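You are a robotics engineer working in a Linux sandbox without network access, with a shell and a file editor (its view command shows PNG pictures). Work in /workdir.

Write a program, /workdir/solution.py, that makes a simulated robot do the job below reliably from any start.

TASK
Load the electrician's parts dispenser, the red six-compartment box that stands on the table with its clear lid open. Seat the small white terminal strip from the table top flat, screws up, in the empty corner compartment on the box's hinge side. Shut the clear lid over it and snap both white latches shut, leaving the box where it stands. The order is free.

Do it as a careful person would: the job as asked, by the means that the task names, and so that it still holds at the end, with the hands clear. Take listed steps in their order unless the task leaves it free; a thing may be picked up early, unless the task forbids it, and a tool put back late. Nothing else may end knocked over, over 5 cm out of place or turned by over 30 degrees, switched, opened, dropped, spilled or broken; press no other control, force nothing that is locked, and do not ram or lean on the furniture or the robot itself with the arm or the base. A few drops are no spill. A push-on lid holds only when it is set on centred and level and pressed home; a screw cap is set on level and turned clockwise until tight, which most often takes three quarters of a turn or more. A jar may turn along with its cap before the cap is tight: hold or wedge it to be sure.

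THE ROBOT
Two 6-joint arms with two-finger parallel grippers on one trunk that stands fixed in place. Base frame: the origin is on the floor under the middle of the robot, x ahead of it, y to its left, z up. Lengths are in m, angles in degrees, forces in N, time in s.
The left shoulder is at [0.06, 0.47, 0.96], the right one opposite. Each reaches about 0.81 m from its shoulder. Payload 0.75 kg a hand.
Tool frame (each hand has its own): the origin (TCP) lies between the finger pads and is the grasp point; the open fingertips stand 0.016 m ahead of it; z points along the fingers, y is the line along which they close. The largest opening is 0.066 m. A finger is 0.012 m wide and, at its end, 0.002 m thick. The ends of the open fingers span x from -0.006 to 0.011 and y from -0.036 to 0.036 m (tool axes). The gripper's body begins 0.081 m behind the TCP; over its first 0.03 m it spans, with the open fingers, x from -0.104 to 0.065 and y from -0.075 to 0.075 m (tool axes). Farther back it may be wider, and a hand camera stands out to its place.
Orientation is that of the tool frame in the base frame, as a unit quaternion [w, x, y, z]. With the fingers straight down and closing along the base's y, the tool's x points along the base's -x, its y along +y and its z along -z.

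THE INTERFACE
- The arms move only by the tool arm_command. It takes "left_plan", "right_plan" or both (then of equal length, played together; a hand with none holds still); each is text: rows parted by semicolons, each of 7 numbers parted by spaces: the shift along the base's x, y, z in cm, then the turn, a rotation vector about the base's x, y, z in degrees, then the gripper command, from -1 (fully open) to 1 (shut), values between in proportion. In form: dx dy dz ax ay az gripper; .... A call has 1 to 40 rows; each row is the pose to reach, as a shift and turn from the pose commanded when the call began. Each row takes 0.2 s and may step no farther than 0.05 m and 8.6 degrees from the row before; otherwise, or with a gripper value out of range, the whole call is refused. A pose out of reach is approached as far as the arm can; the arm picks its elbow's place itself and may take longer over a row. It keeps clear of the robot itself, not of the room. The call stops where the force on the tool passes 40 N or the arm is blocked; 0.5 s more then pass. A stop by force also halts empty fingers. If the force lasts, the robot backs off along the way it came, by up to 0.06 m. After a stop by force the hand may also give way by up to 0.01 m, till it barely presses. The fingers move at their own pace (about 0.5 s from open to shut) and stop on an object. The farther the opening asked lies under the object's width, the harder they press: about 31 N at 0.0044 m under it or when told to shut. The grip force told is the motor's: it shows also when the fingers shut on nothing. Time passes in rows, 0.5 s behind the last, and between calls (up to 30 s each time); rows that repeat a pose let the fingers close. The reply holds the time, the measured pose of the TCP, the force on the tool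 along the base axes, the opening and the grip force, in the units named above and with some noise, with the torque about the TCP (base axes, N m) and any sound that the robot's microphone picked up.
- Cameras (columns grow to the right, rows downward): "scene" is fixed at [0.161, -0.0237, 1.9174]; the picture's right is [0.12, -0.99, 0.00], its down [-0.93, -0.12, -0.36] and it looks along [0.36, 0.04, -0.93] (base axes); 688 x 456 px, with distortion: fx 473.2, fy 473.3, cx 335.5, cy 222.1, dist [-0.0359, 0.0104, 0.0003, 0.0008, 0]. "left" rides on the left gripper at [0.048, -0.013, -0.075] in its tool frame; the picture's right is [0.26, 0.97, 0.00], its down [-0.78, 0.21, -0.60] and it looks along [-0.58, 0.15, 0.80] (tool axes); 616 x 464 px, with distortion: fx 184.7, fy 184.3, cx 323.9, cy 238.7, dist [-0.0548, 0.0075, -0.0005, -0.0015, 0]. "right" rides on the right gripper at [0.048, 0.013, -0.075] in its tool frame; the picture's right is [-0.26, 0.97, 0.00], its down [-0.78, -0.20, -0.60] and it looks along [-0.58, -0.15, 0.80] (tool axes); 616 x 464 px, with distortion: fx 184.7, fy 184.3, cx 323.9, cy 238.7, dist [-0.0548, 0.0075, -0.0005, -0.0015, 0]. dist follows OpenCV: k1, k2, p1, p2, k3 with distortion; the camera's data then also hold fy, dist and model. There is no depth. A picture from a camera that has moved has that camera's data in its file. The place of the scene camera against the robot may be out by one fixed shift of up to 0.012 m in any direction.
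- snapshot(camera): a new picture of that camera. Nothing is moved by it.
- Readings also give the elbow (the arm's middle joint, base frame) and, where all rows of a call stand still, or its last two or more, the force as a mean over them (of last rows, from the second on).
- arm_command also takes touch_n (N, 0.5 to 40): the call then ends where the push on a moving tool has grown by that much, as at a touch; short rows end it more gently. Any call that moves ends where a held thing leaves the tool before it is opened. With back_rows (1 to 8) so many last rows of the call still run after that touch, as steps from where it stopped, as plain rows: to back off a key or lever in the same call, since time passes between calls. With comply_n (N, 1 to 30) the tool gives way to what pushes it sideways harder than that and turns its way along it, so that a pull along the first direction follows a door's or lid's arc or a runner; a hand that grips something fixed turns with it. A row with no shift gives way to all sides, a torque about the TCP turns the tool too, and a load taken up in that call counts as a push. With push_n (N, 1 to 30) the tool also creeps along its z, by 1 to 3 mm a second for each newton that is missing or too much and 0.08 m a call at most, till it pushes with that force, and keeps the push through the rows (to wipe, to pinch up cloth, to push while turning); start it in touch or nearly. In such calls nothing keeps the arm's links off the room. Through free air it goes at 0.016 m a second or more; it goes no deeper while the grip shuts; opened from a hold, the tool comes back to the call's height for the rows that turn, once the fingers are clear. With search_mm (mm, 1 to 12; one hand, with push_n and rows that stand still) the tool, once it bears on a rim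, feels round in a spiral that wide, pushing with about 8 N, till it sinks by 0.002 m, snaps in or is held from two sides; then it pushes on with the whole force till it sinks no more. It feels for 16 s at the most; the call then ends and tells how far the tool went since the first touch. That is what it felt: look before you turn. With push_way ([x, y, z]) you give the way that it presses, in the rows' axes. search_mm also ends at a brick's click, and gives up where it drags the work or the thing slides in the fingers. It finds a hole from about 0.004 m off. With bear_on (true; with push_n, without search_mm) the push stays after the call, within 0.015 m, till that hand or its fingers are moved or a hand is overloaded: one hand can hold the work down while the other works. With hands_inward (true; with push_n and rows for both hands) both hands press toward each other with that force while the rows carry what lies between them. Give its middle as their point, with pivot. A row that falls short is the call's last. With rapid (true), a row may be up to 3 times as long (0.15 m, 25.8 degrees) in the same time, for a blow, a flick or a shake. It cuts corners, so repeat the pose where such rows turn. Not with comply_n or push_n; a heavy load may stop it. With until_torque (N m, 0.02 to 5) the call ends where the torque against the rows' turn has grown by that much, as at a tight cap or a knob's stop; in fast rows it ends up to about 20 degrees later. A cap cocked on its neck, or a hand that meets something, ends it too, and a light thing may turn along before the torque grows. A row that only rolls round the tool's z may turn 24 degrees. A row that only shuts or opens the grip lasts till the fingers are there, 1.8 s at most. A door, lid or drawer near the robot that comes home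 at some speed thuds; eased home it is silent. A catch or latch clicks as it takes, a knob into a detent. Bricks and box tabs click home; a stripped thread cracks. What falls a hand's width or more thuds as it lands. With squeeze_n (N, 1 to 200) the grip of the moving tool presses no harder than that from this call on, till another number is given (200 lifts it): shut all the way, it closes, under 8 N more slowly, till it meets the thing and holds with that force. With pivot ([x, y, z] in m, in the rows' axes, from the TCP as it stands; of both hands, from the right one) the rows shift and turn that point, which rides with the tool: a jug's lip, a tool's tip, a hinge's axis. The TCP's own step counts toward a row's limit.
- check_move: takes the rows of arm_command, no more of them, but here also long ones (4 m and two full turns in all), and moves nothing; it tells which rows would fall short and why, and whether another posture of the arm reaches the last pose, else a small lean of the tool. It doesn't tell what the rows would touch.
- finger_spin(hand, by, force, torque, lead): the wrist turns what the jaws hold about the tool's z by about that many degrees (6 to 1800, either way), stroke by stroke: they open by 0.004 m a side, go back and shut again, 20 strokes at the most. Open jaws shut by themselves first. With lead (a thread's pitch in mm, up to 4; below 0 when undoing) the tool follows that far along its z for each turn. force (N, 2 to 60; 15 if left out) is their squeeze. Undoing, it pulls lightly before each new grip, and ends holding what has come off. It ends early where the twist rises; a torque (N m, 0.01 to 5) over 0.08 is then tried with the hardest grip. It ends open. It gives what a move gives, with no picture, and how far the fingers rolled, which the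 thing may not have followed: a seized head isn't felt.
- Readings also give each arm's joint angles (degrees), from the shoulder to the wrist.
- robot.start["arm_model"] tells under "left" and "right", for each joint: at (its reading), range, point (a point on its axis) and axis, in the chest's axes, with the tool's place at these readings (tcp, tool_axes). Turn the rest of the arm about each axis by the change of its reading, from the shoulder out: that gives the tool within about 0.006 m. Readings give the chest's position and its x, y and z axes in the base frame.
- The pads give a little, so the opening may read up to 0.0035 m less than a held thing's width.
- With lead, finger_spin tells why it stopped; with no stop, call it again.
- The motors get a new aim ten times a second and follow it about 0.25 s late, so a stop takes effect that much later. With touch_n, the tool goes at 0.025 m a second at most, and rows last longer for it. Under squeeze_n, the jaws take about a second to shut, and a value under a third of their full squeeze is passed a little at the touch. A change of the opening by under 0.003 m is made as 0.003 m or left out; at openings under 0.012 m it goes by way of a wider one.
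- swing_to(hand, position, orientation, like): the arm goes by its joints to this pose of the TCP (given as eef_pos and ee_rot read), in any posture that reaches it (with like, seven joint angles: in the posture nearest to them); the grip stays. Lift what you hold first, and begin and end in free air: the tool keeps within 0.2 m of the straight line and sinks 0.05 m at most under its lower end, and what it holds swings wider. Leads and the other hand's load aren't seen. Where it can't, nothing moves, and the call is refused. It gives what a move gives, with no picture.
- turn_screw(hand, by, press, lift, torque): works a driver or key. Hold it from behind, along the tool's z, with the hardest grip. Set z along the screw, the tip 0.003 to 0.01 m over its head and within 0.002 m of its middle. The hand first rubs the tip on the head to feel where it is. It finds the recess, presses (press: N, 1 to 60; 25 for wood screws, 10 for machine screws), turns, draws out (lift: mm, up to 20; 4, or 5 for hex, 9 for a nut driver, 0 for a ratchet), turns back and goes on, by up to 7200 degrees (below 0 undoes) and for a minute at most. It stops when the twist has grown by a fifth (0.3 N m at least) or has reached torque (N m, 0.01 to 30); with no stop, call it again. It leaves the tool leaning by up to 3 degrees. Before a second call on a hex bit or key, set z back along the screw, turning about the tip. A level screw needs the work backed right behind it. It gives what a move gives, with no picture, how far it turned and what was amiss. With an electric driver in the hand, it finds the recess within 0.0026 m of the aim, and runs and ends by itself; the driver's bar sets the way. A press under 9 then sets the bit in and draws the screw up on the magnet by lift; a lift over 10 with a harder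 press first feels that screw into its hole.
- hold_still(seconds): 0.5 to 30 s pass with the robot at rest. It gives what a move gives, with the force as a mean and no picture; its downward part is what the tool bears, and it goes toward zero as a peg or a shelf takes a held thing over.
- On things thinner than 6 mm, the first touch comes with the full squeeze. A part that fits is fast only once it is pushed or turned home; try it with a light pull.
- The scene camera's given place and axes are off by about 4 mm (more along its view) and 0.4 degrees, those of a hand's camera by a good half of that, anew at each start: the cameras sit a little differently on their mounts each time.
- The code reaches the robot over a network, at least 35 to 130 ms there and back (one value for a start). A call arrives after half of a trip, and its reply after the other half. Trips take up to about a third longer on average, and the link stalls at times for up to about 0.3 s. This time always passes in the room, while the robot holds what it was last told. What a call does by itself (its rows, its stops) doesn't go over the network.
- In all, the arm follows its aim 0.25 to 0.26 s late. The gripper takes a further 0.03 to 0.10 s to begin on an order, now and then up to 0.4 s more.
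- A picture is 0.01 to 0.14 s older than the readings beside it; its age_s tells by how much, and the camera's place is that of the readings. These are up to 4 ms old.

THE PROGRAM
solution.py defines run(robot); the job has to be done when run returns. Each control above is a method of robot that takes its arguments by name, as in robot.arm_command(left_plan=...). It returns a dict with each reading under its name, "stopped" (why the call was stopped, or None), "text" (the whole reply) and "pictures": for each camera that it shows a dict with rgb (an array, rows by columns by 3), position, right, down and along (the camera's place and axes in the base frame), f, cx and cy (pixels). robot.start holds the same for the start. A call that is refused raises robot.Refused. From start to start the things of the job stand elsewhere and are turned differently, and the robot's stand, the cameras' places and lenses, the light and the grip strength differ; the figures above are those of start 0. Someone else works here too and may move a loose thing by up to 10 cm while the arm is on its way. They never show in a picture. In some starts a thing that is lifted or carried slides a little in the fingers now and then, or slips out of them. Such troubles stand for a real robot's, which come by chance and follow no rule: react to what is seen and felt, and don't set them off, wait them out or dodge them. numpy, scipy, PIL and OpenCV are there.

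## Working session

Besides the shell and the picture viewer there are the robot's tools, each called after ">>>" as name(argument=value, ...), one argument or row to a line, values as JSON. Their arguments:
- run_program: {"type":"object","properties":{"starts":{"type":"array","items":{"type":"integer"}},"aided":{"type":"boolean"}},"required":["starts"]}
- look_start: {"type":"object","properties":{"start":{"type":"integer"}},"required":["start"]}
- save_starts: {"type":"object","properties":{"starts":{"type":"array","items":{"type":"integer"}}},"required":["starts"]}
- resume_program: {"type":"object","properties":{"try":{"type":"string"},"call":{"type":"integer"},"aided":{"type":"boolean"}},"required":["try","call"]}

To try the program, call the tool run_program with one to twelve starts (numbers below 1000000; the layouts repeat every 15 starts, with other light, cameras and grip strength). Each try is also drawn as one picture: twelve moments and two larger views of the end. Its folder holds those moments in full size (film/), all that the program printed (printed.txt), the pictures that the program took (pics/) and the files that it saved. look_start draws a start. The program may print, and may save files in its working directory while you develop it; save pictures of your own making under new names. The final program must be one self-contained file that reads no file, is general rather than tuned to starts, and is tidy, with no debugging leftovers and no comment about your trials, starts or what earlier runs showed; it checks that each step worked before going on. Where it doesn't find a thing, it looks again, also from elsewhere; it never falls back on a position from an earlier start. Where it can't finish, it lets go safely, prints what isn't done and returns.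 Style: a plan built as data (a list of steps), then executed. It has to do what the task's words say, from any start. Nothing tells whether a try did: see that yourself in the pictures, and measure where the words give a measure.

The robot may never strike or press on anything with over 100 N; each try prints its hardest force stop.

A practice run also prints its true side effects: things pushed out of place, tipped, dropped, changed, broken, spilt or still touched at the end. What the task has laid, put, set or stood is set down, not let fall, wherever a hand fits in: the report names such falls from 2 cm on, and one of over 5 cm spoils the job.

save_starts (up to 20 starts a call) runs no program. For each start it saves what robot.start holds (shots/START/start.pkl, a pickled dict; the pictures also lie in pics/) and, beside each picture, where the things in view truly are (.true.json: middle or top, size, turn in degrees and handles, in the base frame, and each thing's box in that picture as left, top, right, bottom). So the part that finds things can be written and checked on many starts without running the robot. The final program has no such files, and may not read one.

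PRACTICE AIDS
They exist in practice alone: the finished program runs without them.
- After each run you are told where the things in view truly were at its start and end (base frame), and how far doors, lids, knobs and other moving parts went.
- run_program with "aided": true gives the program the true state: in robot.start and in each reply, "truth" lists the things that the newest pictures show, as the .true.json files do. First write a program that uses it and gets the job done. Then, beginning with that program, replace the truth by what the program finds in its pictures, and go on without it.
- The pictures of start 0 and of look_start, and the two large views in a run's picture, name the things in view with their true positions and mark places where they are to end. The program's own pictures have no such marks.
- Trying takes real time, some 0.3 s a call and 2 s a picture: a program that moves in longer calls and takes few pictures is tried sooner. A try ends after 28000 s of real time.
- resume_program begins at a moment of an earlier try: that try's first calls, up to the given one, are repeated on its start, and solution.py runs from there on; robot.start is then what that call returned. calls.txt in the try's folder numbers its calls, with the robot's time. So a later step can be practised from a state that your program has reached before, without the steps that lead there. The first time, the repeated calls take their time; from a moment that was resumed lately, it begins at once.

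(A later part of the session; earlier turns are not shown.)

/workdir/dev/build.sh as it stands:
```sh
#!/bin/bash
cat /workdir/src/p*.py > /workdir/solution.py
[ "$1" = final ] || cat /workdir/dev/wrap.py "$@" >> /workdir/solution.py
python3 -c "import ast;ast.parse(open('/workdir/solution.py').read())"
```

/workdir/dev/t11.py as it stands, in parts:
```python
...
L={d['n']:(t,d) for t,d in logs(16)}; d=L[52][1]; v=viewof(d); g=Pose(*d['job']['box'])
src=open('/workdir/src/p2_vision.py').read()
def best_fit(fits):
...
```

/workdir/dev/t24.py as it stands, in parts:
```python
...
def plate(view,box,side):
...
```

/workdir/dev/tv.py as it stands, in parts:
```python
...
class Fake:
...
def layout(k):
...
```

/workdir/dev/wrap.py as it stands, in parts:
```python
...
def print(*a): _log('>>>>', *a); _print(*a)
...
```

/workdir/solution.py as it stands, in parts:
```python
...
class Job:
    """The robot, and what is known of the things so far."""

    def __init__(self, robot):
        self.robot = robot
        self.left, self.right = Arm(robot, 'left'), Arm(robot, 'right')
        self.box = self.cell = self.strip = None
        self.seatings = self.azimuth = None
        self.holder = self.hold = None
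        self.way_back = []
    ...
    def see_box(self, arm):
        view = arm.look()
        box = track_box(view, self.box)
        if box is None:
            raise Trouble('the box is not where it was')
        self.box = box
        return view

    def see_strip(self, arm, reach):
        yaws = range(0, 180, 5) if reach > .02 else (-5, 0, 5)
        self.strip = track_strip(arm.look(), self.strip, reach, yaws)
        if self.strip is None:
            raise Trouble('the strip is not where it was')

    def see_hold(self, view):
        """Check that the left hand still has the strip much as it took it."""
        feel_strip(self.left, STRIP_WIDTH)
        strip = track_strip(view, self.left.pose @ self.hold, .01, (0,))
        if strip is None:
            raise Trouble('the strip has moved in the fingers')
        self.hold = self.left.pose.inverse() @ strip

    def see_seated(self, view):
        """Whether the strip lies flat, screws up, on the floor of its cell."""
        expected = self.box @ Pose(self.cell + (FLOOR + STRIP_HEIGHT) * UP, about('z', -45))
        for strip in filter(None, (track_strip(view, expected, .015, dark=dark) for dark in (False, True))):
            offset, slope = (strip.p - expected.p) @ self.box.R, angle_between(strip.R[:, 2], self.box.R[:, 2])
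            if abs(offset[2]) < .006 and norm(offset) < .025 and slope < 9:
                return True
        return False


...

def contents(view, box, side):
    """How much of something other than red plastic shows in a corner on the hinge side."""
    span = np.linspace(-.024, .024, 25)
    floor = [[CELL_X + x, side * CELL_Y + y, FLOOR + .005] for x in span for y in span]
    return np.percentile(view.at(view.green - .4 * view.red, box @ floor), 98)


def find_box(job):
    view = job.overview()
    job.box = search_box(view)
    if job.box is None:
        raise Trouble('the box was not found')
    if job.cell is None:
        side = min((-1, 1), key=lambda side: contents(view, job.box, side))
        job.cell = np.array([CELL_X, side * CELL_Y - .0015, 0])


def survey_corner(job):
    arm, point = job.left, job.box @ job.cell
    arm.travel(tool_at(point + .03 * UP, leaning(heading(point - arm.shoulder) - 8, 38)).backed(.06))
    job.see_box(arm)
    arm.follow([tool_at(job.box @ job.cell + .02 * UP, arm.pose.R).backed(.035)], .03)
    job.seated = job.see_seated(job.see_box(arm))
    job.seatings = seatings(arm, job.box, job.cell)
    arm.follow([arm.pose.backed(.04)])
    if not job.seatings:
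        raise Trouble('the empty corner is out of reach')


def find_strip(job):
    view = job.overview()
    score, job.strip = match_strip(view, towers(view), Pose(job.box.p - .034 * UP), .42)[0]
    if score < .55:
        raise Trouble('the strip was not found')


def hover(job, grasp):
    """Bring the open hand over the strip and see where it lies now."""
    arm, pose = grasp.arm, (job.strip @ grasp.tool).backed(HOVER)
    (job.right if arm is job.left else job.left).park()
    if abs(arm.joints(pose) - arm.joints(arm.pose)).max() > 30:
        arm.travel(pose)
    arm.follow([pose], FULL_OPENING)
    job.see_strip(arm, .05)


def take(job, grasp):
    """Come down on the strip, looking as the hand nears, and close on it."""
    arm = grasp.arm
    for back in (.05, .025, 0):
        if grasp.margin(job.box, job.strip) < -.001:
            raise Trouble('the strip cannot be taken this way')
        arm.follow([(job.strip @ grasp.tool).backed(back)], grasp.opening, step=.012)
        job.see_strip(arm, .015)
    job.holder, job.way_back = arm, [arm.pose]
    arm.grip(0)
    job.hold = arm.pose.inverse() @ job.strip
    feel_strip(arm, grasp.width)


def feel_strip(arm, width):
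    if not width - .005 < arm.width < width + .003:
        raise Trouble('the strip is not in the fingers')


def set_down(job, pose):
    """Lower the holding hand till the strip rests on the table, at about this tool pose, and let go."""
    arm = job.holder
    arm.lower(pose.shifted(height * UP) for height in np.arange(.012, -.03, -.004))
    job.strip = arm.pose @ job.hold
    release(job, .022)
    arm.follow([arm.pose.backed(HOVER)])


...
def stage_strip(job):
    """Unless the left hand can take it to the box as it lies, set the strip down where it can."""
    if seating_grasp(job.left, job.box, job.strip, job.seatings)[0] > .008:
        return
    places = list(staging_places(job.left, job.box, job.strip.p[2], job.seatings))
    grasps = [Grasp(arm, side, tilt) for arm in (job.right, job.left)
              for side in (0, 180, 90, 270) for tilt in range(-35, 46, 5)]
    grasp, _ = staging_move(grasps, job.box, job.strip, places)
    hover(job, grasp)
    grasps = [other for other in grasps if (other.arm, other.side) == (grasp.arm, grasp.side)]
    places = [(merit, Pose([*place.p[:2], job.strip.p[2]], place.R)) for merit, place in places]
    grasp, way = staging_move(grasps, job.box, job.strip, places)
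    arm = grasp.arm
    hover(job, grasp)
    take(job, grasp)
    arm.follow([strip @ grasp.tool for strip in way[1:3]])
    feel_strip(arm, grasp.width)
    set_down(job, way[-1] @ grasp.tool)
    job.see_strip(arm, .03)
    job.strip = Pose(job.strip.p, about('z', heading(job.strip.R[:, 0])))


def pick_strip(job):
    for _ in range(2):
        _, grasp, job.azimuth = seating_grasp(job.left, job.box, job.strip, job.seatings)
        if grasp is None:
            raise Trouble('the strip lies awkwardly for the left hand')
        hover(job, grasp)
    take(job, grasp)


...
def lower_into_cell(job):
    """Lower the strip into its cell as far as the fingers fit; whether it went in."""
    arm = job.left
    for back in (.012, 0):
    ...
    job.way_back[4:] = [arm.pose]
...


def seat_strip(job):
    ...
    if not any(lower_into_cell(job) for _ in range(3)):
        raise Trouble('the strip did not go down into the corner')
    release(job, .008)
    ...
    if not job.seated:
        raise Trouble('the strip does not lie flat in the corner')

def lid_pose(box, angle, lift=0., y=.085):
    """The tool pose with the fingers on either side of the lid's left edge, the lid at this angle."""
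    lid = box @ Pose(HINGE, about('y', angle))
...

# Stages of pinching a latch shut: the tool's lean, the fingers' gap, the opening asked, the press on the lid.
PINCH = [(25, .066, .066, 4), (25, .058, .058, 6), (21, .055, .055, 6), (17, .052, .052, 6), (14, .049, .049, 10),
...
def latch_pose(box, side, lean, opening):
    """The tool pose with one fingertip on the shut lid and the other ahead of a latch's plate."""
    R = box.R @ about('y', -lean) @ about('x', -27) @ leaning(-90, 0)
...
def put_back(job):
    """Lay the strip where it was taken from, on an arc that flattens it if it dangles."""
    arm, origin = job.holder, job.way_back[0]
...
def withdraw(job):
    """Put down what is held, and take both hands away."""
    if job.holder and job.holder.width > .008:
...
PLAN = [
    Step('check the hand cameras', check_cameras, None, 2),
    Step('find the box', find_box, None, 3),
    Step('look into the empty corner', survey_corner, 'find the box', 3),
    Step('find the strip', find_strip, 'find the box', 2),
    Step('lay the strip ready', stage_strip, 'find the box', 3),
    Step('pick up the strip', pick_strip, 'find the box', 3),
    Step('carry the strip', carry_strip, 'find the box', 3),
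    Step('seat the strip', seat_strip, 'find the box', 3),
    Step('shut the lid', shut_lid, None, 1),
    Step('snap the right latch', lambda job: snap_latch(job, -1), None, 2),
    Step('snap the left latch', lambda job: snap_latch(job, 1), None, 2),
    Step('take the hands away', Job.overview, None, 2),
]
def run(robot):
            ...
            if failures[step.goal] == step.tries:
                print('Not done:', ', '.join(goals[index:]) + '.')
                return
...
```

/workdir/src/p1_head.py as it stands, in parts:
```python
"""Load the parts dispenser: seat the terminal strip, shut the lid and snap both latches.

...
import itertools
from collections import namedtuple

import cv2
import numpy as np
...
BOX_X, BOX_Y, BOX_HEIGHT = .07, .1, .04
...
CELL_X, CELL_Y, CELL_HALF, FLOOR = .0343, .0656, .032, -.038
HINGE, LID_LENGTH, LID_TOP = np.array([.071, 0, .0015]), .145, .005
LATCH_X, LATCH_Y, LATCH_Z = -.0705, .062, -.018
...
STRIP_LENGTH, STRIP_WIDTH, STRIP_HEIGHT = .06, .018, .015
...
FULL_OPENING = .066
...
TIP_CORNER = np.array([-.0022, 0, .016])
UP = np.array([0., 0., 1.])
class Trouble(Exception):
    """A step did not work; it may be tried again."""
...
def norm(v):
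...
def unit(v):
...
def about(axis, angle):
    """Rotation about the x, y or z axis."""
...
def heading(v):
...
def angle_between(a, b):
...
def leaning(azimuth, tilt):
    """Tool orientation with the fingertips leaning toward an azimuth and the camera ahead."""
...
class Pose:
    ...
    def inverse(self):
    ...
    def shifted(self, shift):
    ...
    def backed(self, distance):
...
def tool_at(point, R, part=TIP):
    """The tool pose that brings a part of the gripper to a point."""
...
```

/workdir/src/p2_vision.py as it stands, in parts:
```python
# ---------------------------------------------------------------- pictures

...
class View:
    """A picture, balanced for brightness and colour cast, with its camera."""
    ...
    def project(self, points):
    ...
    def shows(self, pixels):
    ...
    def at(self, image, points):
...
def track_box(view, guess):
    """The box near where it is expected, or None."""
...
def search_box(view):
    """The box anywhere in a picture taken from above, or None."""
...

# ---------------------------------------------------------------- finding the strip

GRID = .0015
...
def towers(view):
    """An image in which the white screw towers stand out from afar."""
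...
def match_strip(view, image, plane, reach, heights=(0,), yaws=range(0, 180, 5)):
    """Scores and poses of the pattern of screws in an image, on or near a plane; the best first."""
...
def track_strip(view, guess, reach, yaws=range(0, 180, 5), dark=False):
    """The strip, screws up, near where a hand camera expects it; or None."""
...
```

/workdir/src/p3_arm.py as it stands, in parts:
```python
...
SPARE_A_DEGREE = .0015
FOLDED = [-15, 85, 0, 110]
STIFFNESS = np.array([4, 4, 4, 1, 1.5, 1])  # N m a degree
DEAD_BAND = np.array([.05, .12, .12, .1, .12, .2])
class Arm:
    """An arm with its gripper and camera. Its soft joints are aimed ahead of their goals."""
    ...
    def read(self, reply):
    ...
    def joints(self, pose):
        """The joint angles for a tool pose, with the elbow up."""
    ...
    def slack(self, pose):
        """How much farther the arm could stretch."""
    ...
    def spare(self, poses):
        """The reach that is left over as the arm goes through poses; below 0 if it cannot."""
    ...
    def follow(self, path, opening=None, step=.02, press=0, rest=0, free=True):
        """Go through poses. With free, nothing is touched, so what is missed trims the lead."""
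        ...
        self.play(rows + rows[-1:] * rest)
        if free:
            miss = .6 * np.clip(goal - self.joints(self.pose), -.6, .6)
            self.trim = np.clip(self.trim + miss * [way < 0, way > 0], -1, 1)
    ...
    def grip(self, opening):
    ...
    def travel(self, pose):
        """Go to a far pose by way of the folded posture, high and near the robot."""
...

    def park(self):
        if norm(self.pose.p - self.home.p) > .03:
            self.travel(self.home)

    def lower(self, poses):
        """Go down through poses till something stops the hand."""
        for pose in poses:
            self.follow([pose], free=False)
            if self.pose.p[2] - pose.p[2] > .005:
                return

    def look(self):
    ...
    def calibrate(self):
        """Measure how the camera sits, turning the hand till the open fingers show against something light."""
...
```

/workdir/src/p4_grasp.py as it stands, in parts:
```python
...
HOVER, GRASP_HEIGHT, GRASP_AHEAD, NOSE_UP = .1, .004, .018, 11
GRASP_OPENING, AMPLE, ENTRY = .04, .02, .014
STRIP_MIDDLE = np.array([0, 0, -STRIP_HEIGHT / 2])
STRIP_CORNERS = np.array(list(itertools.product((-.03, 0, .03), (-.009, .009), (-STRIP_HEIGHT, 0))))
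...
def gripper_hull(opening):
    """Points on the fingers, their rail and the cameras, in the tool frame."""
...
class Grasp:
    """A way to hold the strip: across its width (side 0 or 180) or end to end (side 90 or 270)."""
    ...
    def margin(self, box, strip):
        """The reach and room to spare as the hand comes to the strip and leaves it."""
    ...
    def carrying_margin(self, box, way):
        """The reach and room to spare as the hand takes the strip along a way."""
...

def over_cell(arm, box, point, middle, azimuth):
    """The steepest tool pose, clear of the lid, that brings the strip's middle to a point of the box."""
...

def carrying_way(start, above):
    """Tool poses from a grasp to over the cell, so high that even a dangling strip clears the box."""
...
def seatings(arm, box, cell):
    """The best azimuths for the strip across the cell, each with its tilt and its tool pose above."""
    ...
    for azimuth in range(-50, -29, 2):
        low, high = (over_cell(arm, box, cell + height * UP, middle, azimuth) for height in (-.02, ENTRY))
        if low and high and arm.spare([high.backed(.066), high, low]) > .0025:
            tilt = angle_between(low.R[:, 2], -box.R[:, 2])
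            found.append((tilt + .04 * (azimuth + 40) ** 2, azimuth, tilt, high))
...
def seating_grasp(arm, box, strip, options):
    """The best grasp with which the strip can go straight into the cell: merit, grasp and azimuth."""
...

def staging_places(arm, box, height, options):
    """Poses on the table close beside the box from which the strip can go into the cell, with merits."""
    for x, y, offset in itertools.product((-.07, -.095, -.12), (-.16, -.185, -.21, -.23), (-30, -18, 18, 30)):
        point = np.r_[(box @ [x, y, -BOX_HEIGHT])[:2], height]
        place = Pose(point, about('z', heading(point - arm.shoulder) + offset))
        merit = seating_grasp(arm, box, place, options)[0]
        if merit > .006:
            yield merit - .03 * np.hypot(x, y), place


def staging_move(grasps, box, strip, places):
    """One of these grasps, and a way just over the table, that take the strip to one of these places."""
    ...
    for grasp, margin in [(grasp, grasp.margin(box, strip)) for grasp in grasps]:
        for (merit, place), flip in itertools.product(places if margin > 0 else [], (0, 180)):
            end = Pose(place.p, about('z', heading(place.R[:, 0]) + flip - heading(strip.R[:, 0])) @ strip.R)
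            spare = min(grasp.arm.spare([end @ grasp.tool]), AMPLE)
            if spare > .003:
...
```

```bash
cd /workdir/src; cp -r /workdir/src /workdir/dev/src_021; python3 - <<'E'
import re
def sub(f,a,b,n=1):
    s=open(f).read(); assert s.count(a)>=1,(f,a); open(f,'w').write(s.replace(a,b) if n==0 else s.replace(a,b,n))
# vision
sub('p2_vision.py','''# ---------------------------------------------------------------- finding the strip
''','''def contents(view, box, side):
    """How much of something other than red plastic shows in a corner on the hinge side."""
    span = np.linspace(-.024, .024, 25)
    floor = [[CELL_X + x, side * CELL_Y + y, FLOOR + .005] for x in span for y in span]
    return np.percentile(view.at(view.green - .4 * view.red, box @ floor), 98)


def lid_is_shut(view, box):
    """Whether the lid's haze covers the box, so that no deep red shows."""
    points = box @ list(itertools.product(np.linspace(-.06, .06, 25), np.linspace(-.09, .09, 37), [0]))
    return np.percentile(view.at(view.green / (view.red + 10), points[view.shows(view.project(points))]), 10) > .35


def latch_is_over(view, box, side):
    """Whether a latch's white plate covers the red rim."""
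    points = [[[x, side * LATCH_Y + y, .009] for x in np.linspace(-.073, -.064, 10)] for y in (-.006, 0, .006)]
    redness = view.at((view.red - view.green) / (view.red + view.green + 10), box @ points)
    return np.median(redness.max(1)) < .1


# ---------------------------------------------------------------- finding the strip
''')
# arm
sub('p3_arm.py','''        if free:
''','''        if free and self.slack(self.pose) > .012:
''')
sub('p3_arm.py','''    def park(self):
        if norm(self.pose.p - self.home.p) > .03:
            self.travel(self.home)

    def lower(self, poses):
        """Go down through poses till something stops the hand."""
        for pose in poses:
            self.follow([pose], free=False)
            if self.pose.p[2] - pose.p[2] > .005:
                return
''','''    def go(self, pose, opening=None):
        """Go to a pose in free air, straight if it is near."""
        if abs(self.joints(pose) - self.joints(self.pose)).max() > 30:
            self.travel(pose)
        self.follow([pose], opening)

    def park(self, back=0.):
        """Take the hand out of the way, first backing it out along its fingers."""
        if norm(self.pose.p - self.home.p) > .03:
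            for pose in (self.pose.backed(back), self.pose.backed(back / 2)):
                if back and self.spare([pose]) > 0:
                    self.follow([pose], step=.01, free=False)
                    break
            self.travel(self.home)

    def lower(self, poses, lag):
        """Go down through poses till something makes the hand lag this far behind."""
        for pose in poses:
            self.follow([pose], free=False)
            if self.pose.p[2] - pose.p[2] > lag:
                return
''')
sub('p3_arm.py','''FOLDED = [-15, 85, 0, 110]
''','''FOLDED, LOOKOUT = [-15, 85, 0, 110], [15, 60, 0, 65, 0]
''')
# grasp
s=open('p4_grasp.py').read()
a=s.index('def over_cell'); b=s.index('def carrying_way')
s=s[:a]+'''def over_cell(arm, box, point, middle, azimuth, slack):
    """The steepest tool pose, clear of the lid and with this slack, that holds the strip's middle at a point."""
    hull, steep, flat, found = gripper_hull(STRIP_WIDTH), 31, 52, None
    while flat - steep > .01:
        tilt = (steep + flat) / 2
        tool = tool_at(point, leaning(azimuth, tilt), middle)
        if (tool @ hull)[:, 0].max() < HINGE[0] - .004 and arm.slack(box @ tool) > slack:
            flat, found = tilt, box @ tool
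        else:
            steep = tilt
    return found


def cell_entry(arm, box, cell, middle, azimuth):
    """Tool poses down in the cell and over it, between which the elbow stays as it is; or None."""
    low = over_cell(arm, box, cell - .022 * UP, middle, azimuth, .005)
    high = low and over_cell(arm, box, cell + ENTRY * UP, middle, azimuth, arm.slack(low))
    return high and (low, high)


'''+s[b:]
s=s.replace('''        low, high = (over_cell(arm, box, cell + height * UP, middle, azimuth) for height in (-.02, ENTRY))
        if low and high and arm.spare([high.backed(.066), high, low]) > .0025:
''','''        low, high = cell_entry(arm, box, cell, middle, azimuth) or (None, None)
        if low and arm.spare([high.backed(.066), high, low]) > .0025:
''')
open('p4_grasp.py','w').write(s)
E
cat > p5_job.py <<'E'
# ---------------------------------------------------------------- the job

class Job:
    """The robot, and what is known of the things so far."""

    def __init__(self, robot):
        self.robot = robot
        self.left, self.right = Arm(robot, 'left'), Arm(robot, 'right')
        self.box = self.surveyed_box = self.cell = self.strip = None
        self.seatings = self.grasp = self.azimuth = None
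        self.holder = self.hold = None
        self.way_back = []
        self.seated = self.lid_shut = False
        self.latched = {-1: False, 1: False}

    def overviews(self):
        """Pictures of the table from above: the scene camera's, then some from the raised hands."""
        self.left.park()
        self.right.park()
        yield View(self.robot.snapshot(camera='scene')['pictures']['scene'])
        for arm in (self.right, self.left):
            for base in (25, 55):
                arm.travel(arm.place(np.array([base, *LOOKOUT])))
                yield arm.look()
            arm.park()

    def glance(self, arm):
        """Take a picture and, if it shows the box well enough, note where that is."""
        view = arm.look()
        self.box = track_box(view, self.box) or self.box
        return view

    def see_box(self, arm):
        before, view = self.box, self.glance(arm)
        if self.box is before:
            raise Trouble('the box is not where it was')
        return view

    def see_strip(self, arm, reach):
        yaws = range(0, 180, 5) if reach > .02 else (-5, 0, 5)
        self.strip = track_strip(self.glance(arm), self.strip, reach, yaws)
        if self.strip is None:
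            raise Trouble('the strip is not where it was')

    def feel_strip(self, width):
        if not width - .005 < self.holder.width < width + .003:
            raise Trouble('the strip is not in the fingers')

    def see_hold(self, view):
        """Check that the left hand still has the strip much as it took it."""
        self.feel_strip(STRIP_WIDTH)
        strip = track_strip(view, self.left.pose @ self.hold, .01, (0,))
        if strip is None:
            raise Trouble('the strip has moved in the fingers')
        self.hold = self.left.pose.inverse() @ strip

    def see_seated(self, view):
        """Whether the strip lies flat, screws up, on the floor of its cell."""
        expected = self.box @ Pose(self.cell + (FLOOR + STRIP_HEIGHT) * UP, about('z', -45))
        for strip in filter(None, (track_strip(view, expected, .015, dark=dark) for dark in (False, True))):
            offset, slope = (strip.p - expected.p) @ self.box.R, angle_between(strip.R[:, 2], self.box.R[:, 2])
            if abs(offset[2]) < .006 and norm(offset) < .025 and slope < 9:
                return True
        return False


# ---------------------------------------------------------------- steps: looking around

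def check_cameras(job):
    job.left.calibrate()
    job.right.calibrate()


def find_box(job):
    for view in job.overviews():
        box = search_box(view)
        if box and not lid_is_shut(view, box):
            break
    else:
        raise Trouble('the box was not found')
    job.box = box
    if job.cell is None:
        side = min((-1, 1), key=lambda side: contents(view, box, side))
        job.cell = np.array([CELL_X, side * CELL_Y - .0015, 0])


def survey_corner(job):
    arm, point = job.left, job.box @ job.cell
    job.right.park()
    arm.travel(tool_at(point + .03 * UP, leaning(heading(point - arm.shoulder) - 8, 38)).backed(.06))
    job.see_box(arm)
    arm.follow([tool_at(job.box @ job.cell + .02 * UP, arm.pose.R).backed(.035)], .03)
    job.seated = job.see_seated(job.see_box(arm))
    job.surveyed_box, job.seatings = job.box, seatings(arm, job.box, job.cell)
    arm.follow([arm.pose.backed(.04)])
    if not job.seatings:
        raise Trouble('the empty corner is out of reach')


def find_strip(job):
    for view in job.overviews():
        score, job.strip = match_strip(view, towers(view), Pose(job.box.p - .034 * UP), .42)[0]
        if score > .55:
            return
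    raise Trouble('the strip was not found')


# ---------------------------------------------------------------- steps: handling the strip

def hover(job, grasp):
    """Bring the open hand over the strip and see where it lies now."""
    (job.right if grasp.arm is job.left else job.left).park()
    grasp.arm.go((job.strip @ grasp.tool).backed(HOVER), FULL_OPENING)
    job.see_strip(grasp.arm, .05)


def take(job, grasp):
    """Come down on the strip, looking as the hand nears, and close on it."""
    arm = grasp.arm
    for back in (.05, .025, 0):
        if grasp.margin(job.box, job.strip) < -.002:
            raise Trouble('the strip cannot be taken this way')
        expected = job.strip
        arm.follow([(expected @ grasp.tool).backed(back)], grasp.opening, step=.012)
        job.see_strip(arm, .015)
        if norm((job.strip.p - expected.p)[:2]) > .005 + .12 * back:
            raise Trouble('the strip has moved')
    job.holder, job.way_back = arm, [arm.pose]
    arm.grip(0)
    job.hold = arm.pose.inverse() @ job.strip
    job.feel_strip(grasp.width)


def release(job, play):
    arm = job.holder
    arm.follow([arm.pose], free=False)
    job.holder = None
    arm.grip(min(arm.width + play, FULL_OPENING))


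def set_down(job, pose):
    """Lower the holding hand till the strip rests on the table, at about this tool pose, and let go."""
    arm = job.holder
    arm.lower((pose.shifted(height * UP) for height in np.arange(.012, -.035, -.004)), .007)
    job.strip = arm.pose @ job.hold
    release(job, .022)
    arm.follow([arm.pose.backed(HOVER)])


def strip_is_ready(job):
    """Whether the left hand can take the strip to the box as it lies; if so it now hovers there."""
    for needed in (.004, .002):
        merit, job.grasp, job.azimuth = seating_grasp(job.left, job.box, job.strip, job.seatings)
        if merit < needed:
            return False
        hover(job, job.grasp)
    return job.grasp.margin(job.box, job.strip) > 0


def shift_strip(job):
    """Move the strip, with either hand, to a place beside the box that suits the left hand."""
    places = list(staging_places(job.left, job.surveyed_box, job.seatings))
    grasps = [Grasp(arm, side, tilt) for arm in (job.right, job.left)
              for side in (0, 180, 90, 270) for tilt in range(-35, 46, 5)]
    hover(job, staging_move(grasps, job.box, job.strip, places)[0])
    grasp, way = staging_move(grasps, job.box, job.strip, places, first=job.right.away() and job.right or job.left)
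    hover(job, grasp)
    take(job, grasp)
    grasp.arm.follow([job.strip.shifted(way[1].p - way[0].p) @ grasp.tool, way[2] @ grasp.tool])
    job.feel_strip(grasp.width)
    set_down(job, way[-1] @ grasp.tool)
    job.see_strip(grasp.arm, .03)
    job.strip = Pose(job.strip.p, about('z', heading(job.strip.R[:, 0])))


def lay_strip_ready(job):
    for _ in range(3):
        if strip_is_ready(job):
            return
        shift_strip(job)
    raise Trouble('the strip lies awkwardly for the left hand')


def pick_strip(job):
    take(job, job.grasp)


def entry_pose(job):
    """The left tool's pose that holds the strip just over its cell."""
    poses = cell_entry(job.left, job.box, job.cell, job.hold @ STRIP_MIDDLE, job.azimuth)
    if poses is None:
        raise Trouble('the empty corner is out of reach')
    return poses[1]


def carry_strip(job):
    arm, job.box = job.left, job.surveyed_box
    for pose in carrying_way(arm.pose, entry_pose(job)):
        arm.follow([pose])
        job.way_back.append(pose)
        job.see_hold(arm.look())


def descent(job, heights):
    """Tool poses that take the strip straight down its cell with the elbow as it is."""
    arm = job.left
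    for height in heights:
        yield over_cell(arm, job.box, job.cell + height * UP, job.hold @ STRIP_MIDDLE,
                        job.azimuth, max(arm.slack(arm.pose), .003)) or arm.pose


def lower_into_cell(job):
    """Lower the strip into its cell as far as the fingers fit; whether it went in."""
    arm = job.left
    for back in (.012, 0):
        arm.follow([entry_pose(job).backed(back)], step=.008)
        job.see_hold(job.see_box(arm))
    job.way_back[4:] = [arm.pose]
    for heights, lag in ((np.arange(.006, -.008, -.004), .012), (np.arange(-.011, -.04, -.004), .007)):
        arm.lower(descent(job, heights), lag)
        job.see_hold(job.glance(arm))
        if (job.box.inverse() @ arm.pose @ job.hold @ STRIP_MIDDLE)[2] > max(heights[-1] + .008, -.012):
            arm.follow(job.way_back[4:], step=.008, free=False)
            return False
    return True


def seat_strip(job):
    arm = job.left
    job.see_box(arm)
    arm.follow([entry_pose(job).backed(.03)], step=.01)
    job.see_hold(job.see_box(arm))
    if not any(lower_into_cell(job) for _ in range(3)):
        raise Trouble('the strip did not go down into the corner')
    release(job, .008)
    arm.follow([arm.pose.backed(.07)], step=.01)
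    job.seated = job.see_seated(job.see_box(arm))
    if not job.seated:
        raise Trouble('the strip does not lie flat in the corner')


def put_back(job):
    """Lay the strip where it was taken from, on an arc that flattens it if it dangles."""
    arm, way = job.holder, job.way_back
    ahead = unit(np.cross(UP, way[0].R[:, 1]))
    ahead *= np.sign(ahead @ way[0].R[:, 2])
    while len(way) > 2:
        arm.follow(way[-1:])
        way.pop()
    if len(way) > 1:
        arm.follow([way[0].shifted(.056 * ((np.cos(angle) - 1) * ahead + np.sin(angle) * UP))
                    for angle in np.radians(np.arange(75, 14, -15))], step=.008, free=False)
        way.pop()
    set_down(job, way[0])


# ---------------------------------------------------------------- steps: the lid and the latches

# Stages of pinching a latch shut: the tool's lean, the fingers' gap, the opening asked, the press on the lid.
PINCH = [(25, .066, .066, 4), (25, .058, .058, 6), (21, .055, .055, 6), (17, .052, .052, 6), (14, .049, .049, 10),
         (12, .046, .046, 14), (10, .044, .043, 19), (9, .043, .04, 23), (9, .042, .037, 27), (9, .042, .034, 29),
         (9, .042, .03, 29)]


def lid_pose(box, angle, lift=0., y=.085):
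    """The tool pose with the fingers on either side of the lid's left edge, the lid at this angle."""
    lid = box @ Pose(HINGE, about('y', angle))
    along = box.R @ leaning(-68, 68)[:, 2]
    across = unit(np.cross(along, np.cross(along, lid.R[:, 2])))
    return tool_at(lid @ [-.115, y, lift], np.c_[np.cross(across, along), across, along])


def latch_pose(box, side, lean=25, gap=FULL_OPENING):
    """The tool pose with one fingertip on the shut lid and the other ahead of a latch's plate."""
    R = box.R @ about('y', -lean) @ about('x', -27) @ leaning(-90, 0)
    return tool_at(box @ [-.044, side * LATCH_Y, .003], R, TIP_CORNER - [0, gap / 2, 0])


def look_over_box(job):
    """See the box from above its front, from one place after another, and whether its lid is shut."""
    arm = job.left
    for side, lean, back in ((-1, 25, .07), (-1, 12, .12), (1, 25, .12), (1, 12, .17)):
        arm.go(latch_pose(job.box, side, lean).backed(back), FULL_OPENING)
        view = arm.look()
        box = track_box(view, job.box) or back > .1 and search_box(view)
        if box:
            job.box, job.lid_shut = box, lid_is_shut(view, box)
            return
    raise Trouble('the box was not found')


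def shut_lid(job):
    """Take the lid's edge loosely between the fingers, lead it down and slide out from under it."""
    arm = job.left
    arm.grip(.044)
    arm.travel(lid_pose(job.box, 92).backed(.07))
    for back in (.06, .035):
        job.see_box(arm)
        arm.follow([lid_pose(job.box, 92).backed(back)])
    job.glance(arm)
    arm.follow([lid_pose(job.box, 92)], step=.01)
    arm.follow([lid_pose(job.box, angle) for angle in (88, 84, 80)], .024, step=.01, free=False)
    for start, end in ((75, 55), (50, 35), (30, 5)):
        job.glance(arm)
        arm.follow([lid_pose(job.box, angle, .0135) for angle in np.linspace(start, end, 6)], step=.01, free=False)
    arm.follow([lid_pose(job.box, 0, .0135, y) for y in (.096, .12)], step=.003, free=False)
    arm.follow([arm.pose.shifted(job.box.R @ [-.03, .02, .08])])
    look_over_box(job)
    if not job.lid_shut:
        raise Trouble('the lid is still open')


def pinch_latch(job, side):
    """Press on the lid and draw the latch toward that finger; whether it clicked."""
    arm = job.left
    arm.heard = ''
    with suppress(Trouble):
        for lean, gap, opening, press in PINCH:
            arm.follow([latch_pose(job.box, side, lean, gap)], opening, press=press, rest=1, free=False)
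            if 'click' in arm.heard:
                break
    with suppress(Trouble):
        arm.follow([arm.pose], rest=1, free=False)
    arm.follow([arm.pose.backed(.006)], .05, step=.003, free=False)
    return 'click' in arm.heard


def snap_latch(job, side):
    arm = job.left
    arm.go(latch_pose(job.box, side).backed(.06), FULL_OPENING)
    job.see_box(arm)
    for back in (.03, .008):
        arm.follow([latch_pose(job.box, side).backed(back)], step=.01)
        job.glance(arm)
    arm.follow([latch_pose(job.box, side)], step=.004, free=False)
    clicked = pinch_latch(job, side)
    arm.follow([arm.pose.backed(.045)], step=.01)
    view = job.glance(arm)
    job.latched[side] = clicked and latch_is_over(view, job.box, side)
    if not job.latched[side]:
        raise Trouble('the latch has not taken')


def clear_hands(job):
    """Put down what is held, and take both hands away."""
    if job.holder and job.holder.width > .008:
        put_back(job)
    if job.holder:
        release(job, .018)
    for arm in (job.left, job.right):
        arm.park(.07)


# ---------------------------------------------------------------- the plan

Step = namedtuple('Step', 'goal action done again_from')
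TRIES = 5


def seated(job):
    return job.seated


def never(job):
    return False


PLAN = [
    Step('check the hand cameras', check_cameras, never, 'check the hand cameras'),
    Step('find the box', find_box, seated, 'find the box'),
    Step('look into the empty corner', survey_corner, seated, 'find the box'),
    Step('find the strip', find_strip, seated, 'find the box'),
    Step('lay the strip ready', lay_strip_ready, seated, 'find the box'),
    Step('pick up the strip', pick_strip, seated, 'find the box'),
    Step('carry the strip', carry_strip, seated, 'find the box'),
    Step('seat the strip', seat_strip, seated, 'find the box'),
    Step('look over the box', look_over_box, never, 'look over the box'),
    Step('shut the lid', shut_lid, lambda job: job.lid_shut, 'look over the box'),
    Step('snap the right latch', lambda job: snap_latch(job, -1), lambda job: job.latched[-1], 'look over the box'),
    Step('snap the left latch', lambda job: snap_latch(job, 1), lambda job: job.latched[1], 'look over the box'),
    Step('take the hands away', clear_hands, never, 'take the hands away'),
]


def attempt(job, goal, action):
    """Whether an action went well."""
    try:
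        action(job)
    except (Trouble, job.robot.Refused) as trouble:
        print(f'Could not {goal}: {trouble}.')
        return False
    return True


def run(robot):
    job, goals = Job(robot), [step.goal for step in PLAN]
    index, failures = 0, dict.fromkeys(goals, 0)
    while index < len(PLAN):
        step = PLAN[index]
        if step.done(job) or attempt(job, step.goal, step.action):
            index += 1
            continue
        failures[step.goal] += 1
        clear = any(attempt(job, 'let go and back off', clear_hands) for _ in range(4))
        if not clear or failures[step.goal] == TRIES:
            print('Not done:', ', '.join(left.goal for left in PLAN[index:] if not left.done(job)) + '.')
            return
        index = goals.index(step.again_from)
    print('Done: the strip is seated, the lid is shut and both latches have clicked.')
E
python3 - <<'E'
def sub(f,a,b):
    s=open(f).read(); assert s.count(a)==1,(f,a); open(f,'w').write(s.replace(a,b))
sub('p1_head.py','from collections import namedtuple\n','from collections import namedtuple\nfrom contextlib import suppress\n')
sub('p4_grasp.py','''def staging_places(arm, box, height, options):
    """Poses on the table close beside the box from which the strip can go into the cell, with merits."""
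    for x, y, offset in itertools.product((-.07, -.095, -.12), (-.16, -.185, -.21, -.23), (-30, -18, 18, 30)):
        point = np.r_[(box @ [x, y, -BOX_HEIGHT])[:2], height]
        place = Pose(point, about('z', heading(point - arm.shoulder) + offset))
        merit = seating_grasp(arm, box, place, options)[0]
        if merit > .006:
            yield merit - .03 * np.hypot(x, y), place
''','''def staging_places(arm, box, options):
    """Places on the table from which the strip can go into the cell: merit, shift from the box and yaw."""
    for x, y, offset in itertools.product((-.07, -.095, -.12), (-.16, -.185, -.21, -.23), (-30, -18, 18, 30)):
        shift = about('z', heading(box.R[:, 0])) @ [x, y, STRIP_LEVEL]
        yaw = heading(box.p + shift - arm.shoulder) + offset
        merit = seating_grasp(arm, box, Pose(box.p + shift, about('z', yaw)), options)[0]
        if merit > .006:
            yield merit - .03 * np.hypot(x, y), shift, yaw
''')
sub('p4_grasp.py','''        for (merit, place), flip in itertools.product(places if margin > 0 else [], (0, 180)):
            end = Pose(place.p, about('z', heading(place.R[:, 0]) + flip - heading(strip.R[:, 0])) @ strip.R)
''','''        for (merit, shift, yaw), flip in itertools.product(places if margin > 0 else [], (0, 180)):
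            end = Pose([*(box.p + shift)[:2], strip.p[2]], about('z', yaw + flip - heading(strip.R[:, 0])) @ strip.R)
''')
sub('p4_grasp.py','STRIP_MIDDLE = ','STRIP_LEVEL = -.034  # the screw heads on the table, from the middle of the rim\nSTRIP_MIDDLE = ')
sub('p5_job.py','Pose(job.box.p - .034 * UP)','Pose(job.box.p + STRIP_LEVEL * UP)')
sub('p5_job.py','''    hover(job, staging_move(grasps, job.box, job.strip, places)[0])
    grasp, way = staging_move(grasps, job.box, job.strip, places, first=job.right.away() and job.right or job.left)
''','''    grasp, _ = staging_move(grasps, job.box, job.strip, places)
    hover(job, grasp)
    alike = [other for other in grasps if (other.arm, other.side) == (grasp.arm, grasp.side)]
    try:
        grasp, way = staging_move(alike, job.box, job.strip, places)
    except Trouble:
        grasp, way = staging_move(grasps, job.box, job.strip, places)
''')
E
cd ../dev; cat t8.py
```

```text
from tv import *
for k in range(15):
    r=Fake(k); L,R=Arm(r,'left'),Arm(r,'right'); box,strip=layout(k); cell=np.array([CELL_X,-CELL_Y-.0015,0]); t=time.time()
    op=seatings(L,box,cell); d=seating_grasp(L,box,strip,op)
    print(k,[(a,round(b,1)) for a,b,_ in op],end=' ')
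    if d[0]>.008: print('direct',round(d[0],3),d[1].side,round(d[1].tilt),d[2],round(time.time()-t,1)); continue
    pl=list(staging_places(L,box,.895,op)); t1=time.time(); g,w=staging_move((R,L),box,strip,pl)
    print(len(pl),g.arm.side,g.side,g.tilt,(box.inverse()@w[-1].p).round(3),round(heading(w[-1].R[:,0])),round(heading(strip.R[:,0])),(w[1].p-w[0].p)[2].round(3),np.round([g.margin(box,strip),g.margin(box,w[-1]),g.carrying_margin(box,w),seating_grasp(L,box,w[-1],op)[0]],3),round(t1-t,1),round(time.time()-t1,1))
```

```bash
cd /workdir/dev; cat > t8.py <<'E'
from tv import *
rng=np.random.default_rng(int(sys.argv[1]) if len(sys.argv)>1 else 0)
for k in range(15):
    r=Fake(k); L,R=Arm(r,'left'),Arm(r,'right'); box,strip=layout(k); cell=np.array([CELL_X,-CELL_Y-.0015,0]); t=time.time()
    op=seatings(L,box,cell); d=seating_grasp(L,box,strip,op)
    print(k,[(a,round(b,1),round(angle_between(h.R[:,2],-box.R[:,2]),1),round(L.joints(h)[2])) for a,b,h in op],end=' ')
    if d[0]>.004: print('direct',round(d[0],3),d[1].side,round(d[1].tilt),d[2],round(time.time()-t,1)); continue
    pl=list(staging_places(L,box,op)); t1=time.time()
    grasps = [Grasp(arm, side, tilt) for arm in (R,L) for side in (0, 180, 90, 270) for tilt in range(-35, 46, 5)]
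    g,w=staging_move(grasps,box,strip,pl)
    print(len(pl),g.arm.side,g.side,g.tilt,(box.inverse()@w[-1].p).round(3)[:2],round(heading(w[-1].R[:,0])),round(heading(strip.R[:,0])),(w[1].p-w[0].p)[2].round(3),np.round([g.margin(box,strip),g.margin(box,w[-1]),g.carrying_margin(box,w),seating_grasp(L,box,w[-1],op)[0]],3),round(t1-t,1),round(time.time()-t1,1))
E
python3 t8.py
```

```text
0 [(-42, 39.5, 42.7, 27), (-44, 39.6, 42.9, 27)] 6 right 0 -20 [-0.116 -0.185] -71 -64 0.016 [0.02  0.02  0.036 0.017] 0.9 1.0
1 [(-40, 34.2, 37.6, 37), (-42, 36.4, 39.8, 42)] 13 right 0 -25 [-0.116 -0.185] -80 -106 0.016 [0.02  0.02  0.026 0.02 ] 1.4 0.7
2 [(-36, 37.2, 40.4, 27), (-34, 37.3, 40.6, 27), (-32, 37.5, 40.8, 27)] 3 right 0 0 [-0.116 -0.16 ] -27 -127 0.016 [0.02  0.02  0.028 0.016] 0.7 1.1
3 [(-36, 37.2, 40.4, 27), (-34, 37.3, 40.6, 27), (-32, 37.5, 40.8, 27)] 3 right 180 -35 [-0.116 -0.16 ] -27 39 0.016 [0.017 0.02  0.015 0.016] 0.7 0.4
4 [(-32, 31.0, 34.4, 37), (-30, 31.0, 34.4, 37)] 9 right 180 -25 [-0.116 -0.16 ] -25 38 0.016 [0.02  0.02  0.031 0.02 ] 0.9 0.8
5 [(-32, 31.0, 34.4, 37), (-30, 31.0, 34.4, 37)] 9 right 0 -25 [-0.116 -0.16 ] 155 -154 0.016 [0.02  0.02  0.031 0.02 ] 1.1 1.0
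6 [(-32, 31.0, 34.4, 37), (-30, 31.0, 34.4, 37)] 9 left 0 -20 [-0.116 -0.16 ] 155 119 0.016 [0.02  0.02  0.029 0.02 ] 1.0 1.0
7 [(-40, 34.2, 37.6, 37), (-42, 36.4, 39.8, 42)] 13 left 0 -35 [-0.116 -0.21 ] 111 139 0.016 [0.02  0.02  0.019 0.018] 1.1 0.6
8 [(-32, 31.0, 34.4, 37), (-30, 31.0, 34.4, 37)] 9 right 90 40 [-0.116 -0.16 ] -25 1 0.016 [0.02  0.02  0.017 0.02 ] 0.6 0.5
9 [(-36, 37.2, 40.4, 27), (-34, 37.3, 40.6, 27), (-32, 37.5, 40.8, 27)] 3 right 0 -5 [-0.116 -0.16 ] -27 -125 0.016 [0.02  0.02  0.03  0.016] 0.6 0.9
10 [(-36, 37.2, 40.4, 27), (-34, 37.3, 40.6, 27), (-32, 37.5, 40.8, 27)] 3 right 0 -30 [-0.116 -0.185] -40 -162 0.016 [0.018 0.02  0.018 0.007] 0.5 0.4
11 [(-32, 31.0, 34.4, 37), (-30, 31.0, 34.4, 37)] 9 right 180 25 [-0.116 -0.16 ] 155 152 0.016 [0.02 0.02 0.03 0.02] 0.8 0.6
12 [(-40, 34.2, 37.6, 37), (-42, 36.4, 39.8, 42)] 13 left 0 -15 [-0.116 -0.16 ] 114 173 0.016 [0.02 0.02 0.02 0.02] 1.4 1.4
13 [(-32, 31.0, 34.4, 37), (-30, 31.0, 34.4, 37)] 9 right 180 -30 [-0.116 -0.16 ] -25 56 0.016 [0.02  0.02  0.026 0.02 ] 1.2 1.2
14 [(-36, 31.0, 34.7, 67), (-38, 32.1, 35.8, 69)] 24 right 180 45 [-0.116 -0.16 ] -79 -113 0.016 [0.014 0.02  0.012 0.02 ] 2.9 0.5
```

```bash
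cd /workdir/dev; ./build.sh
```

```text
(no output)
```

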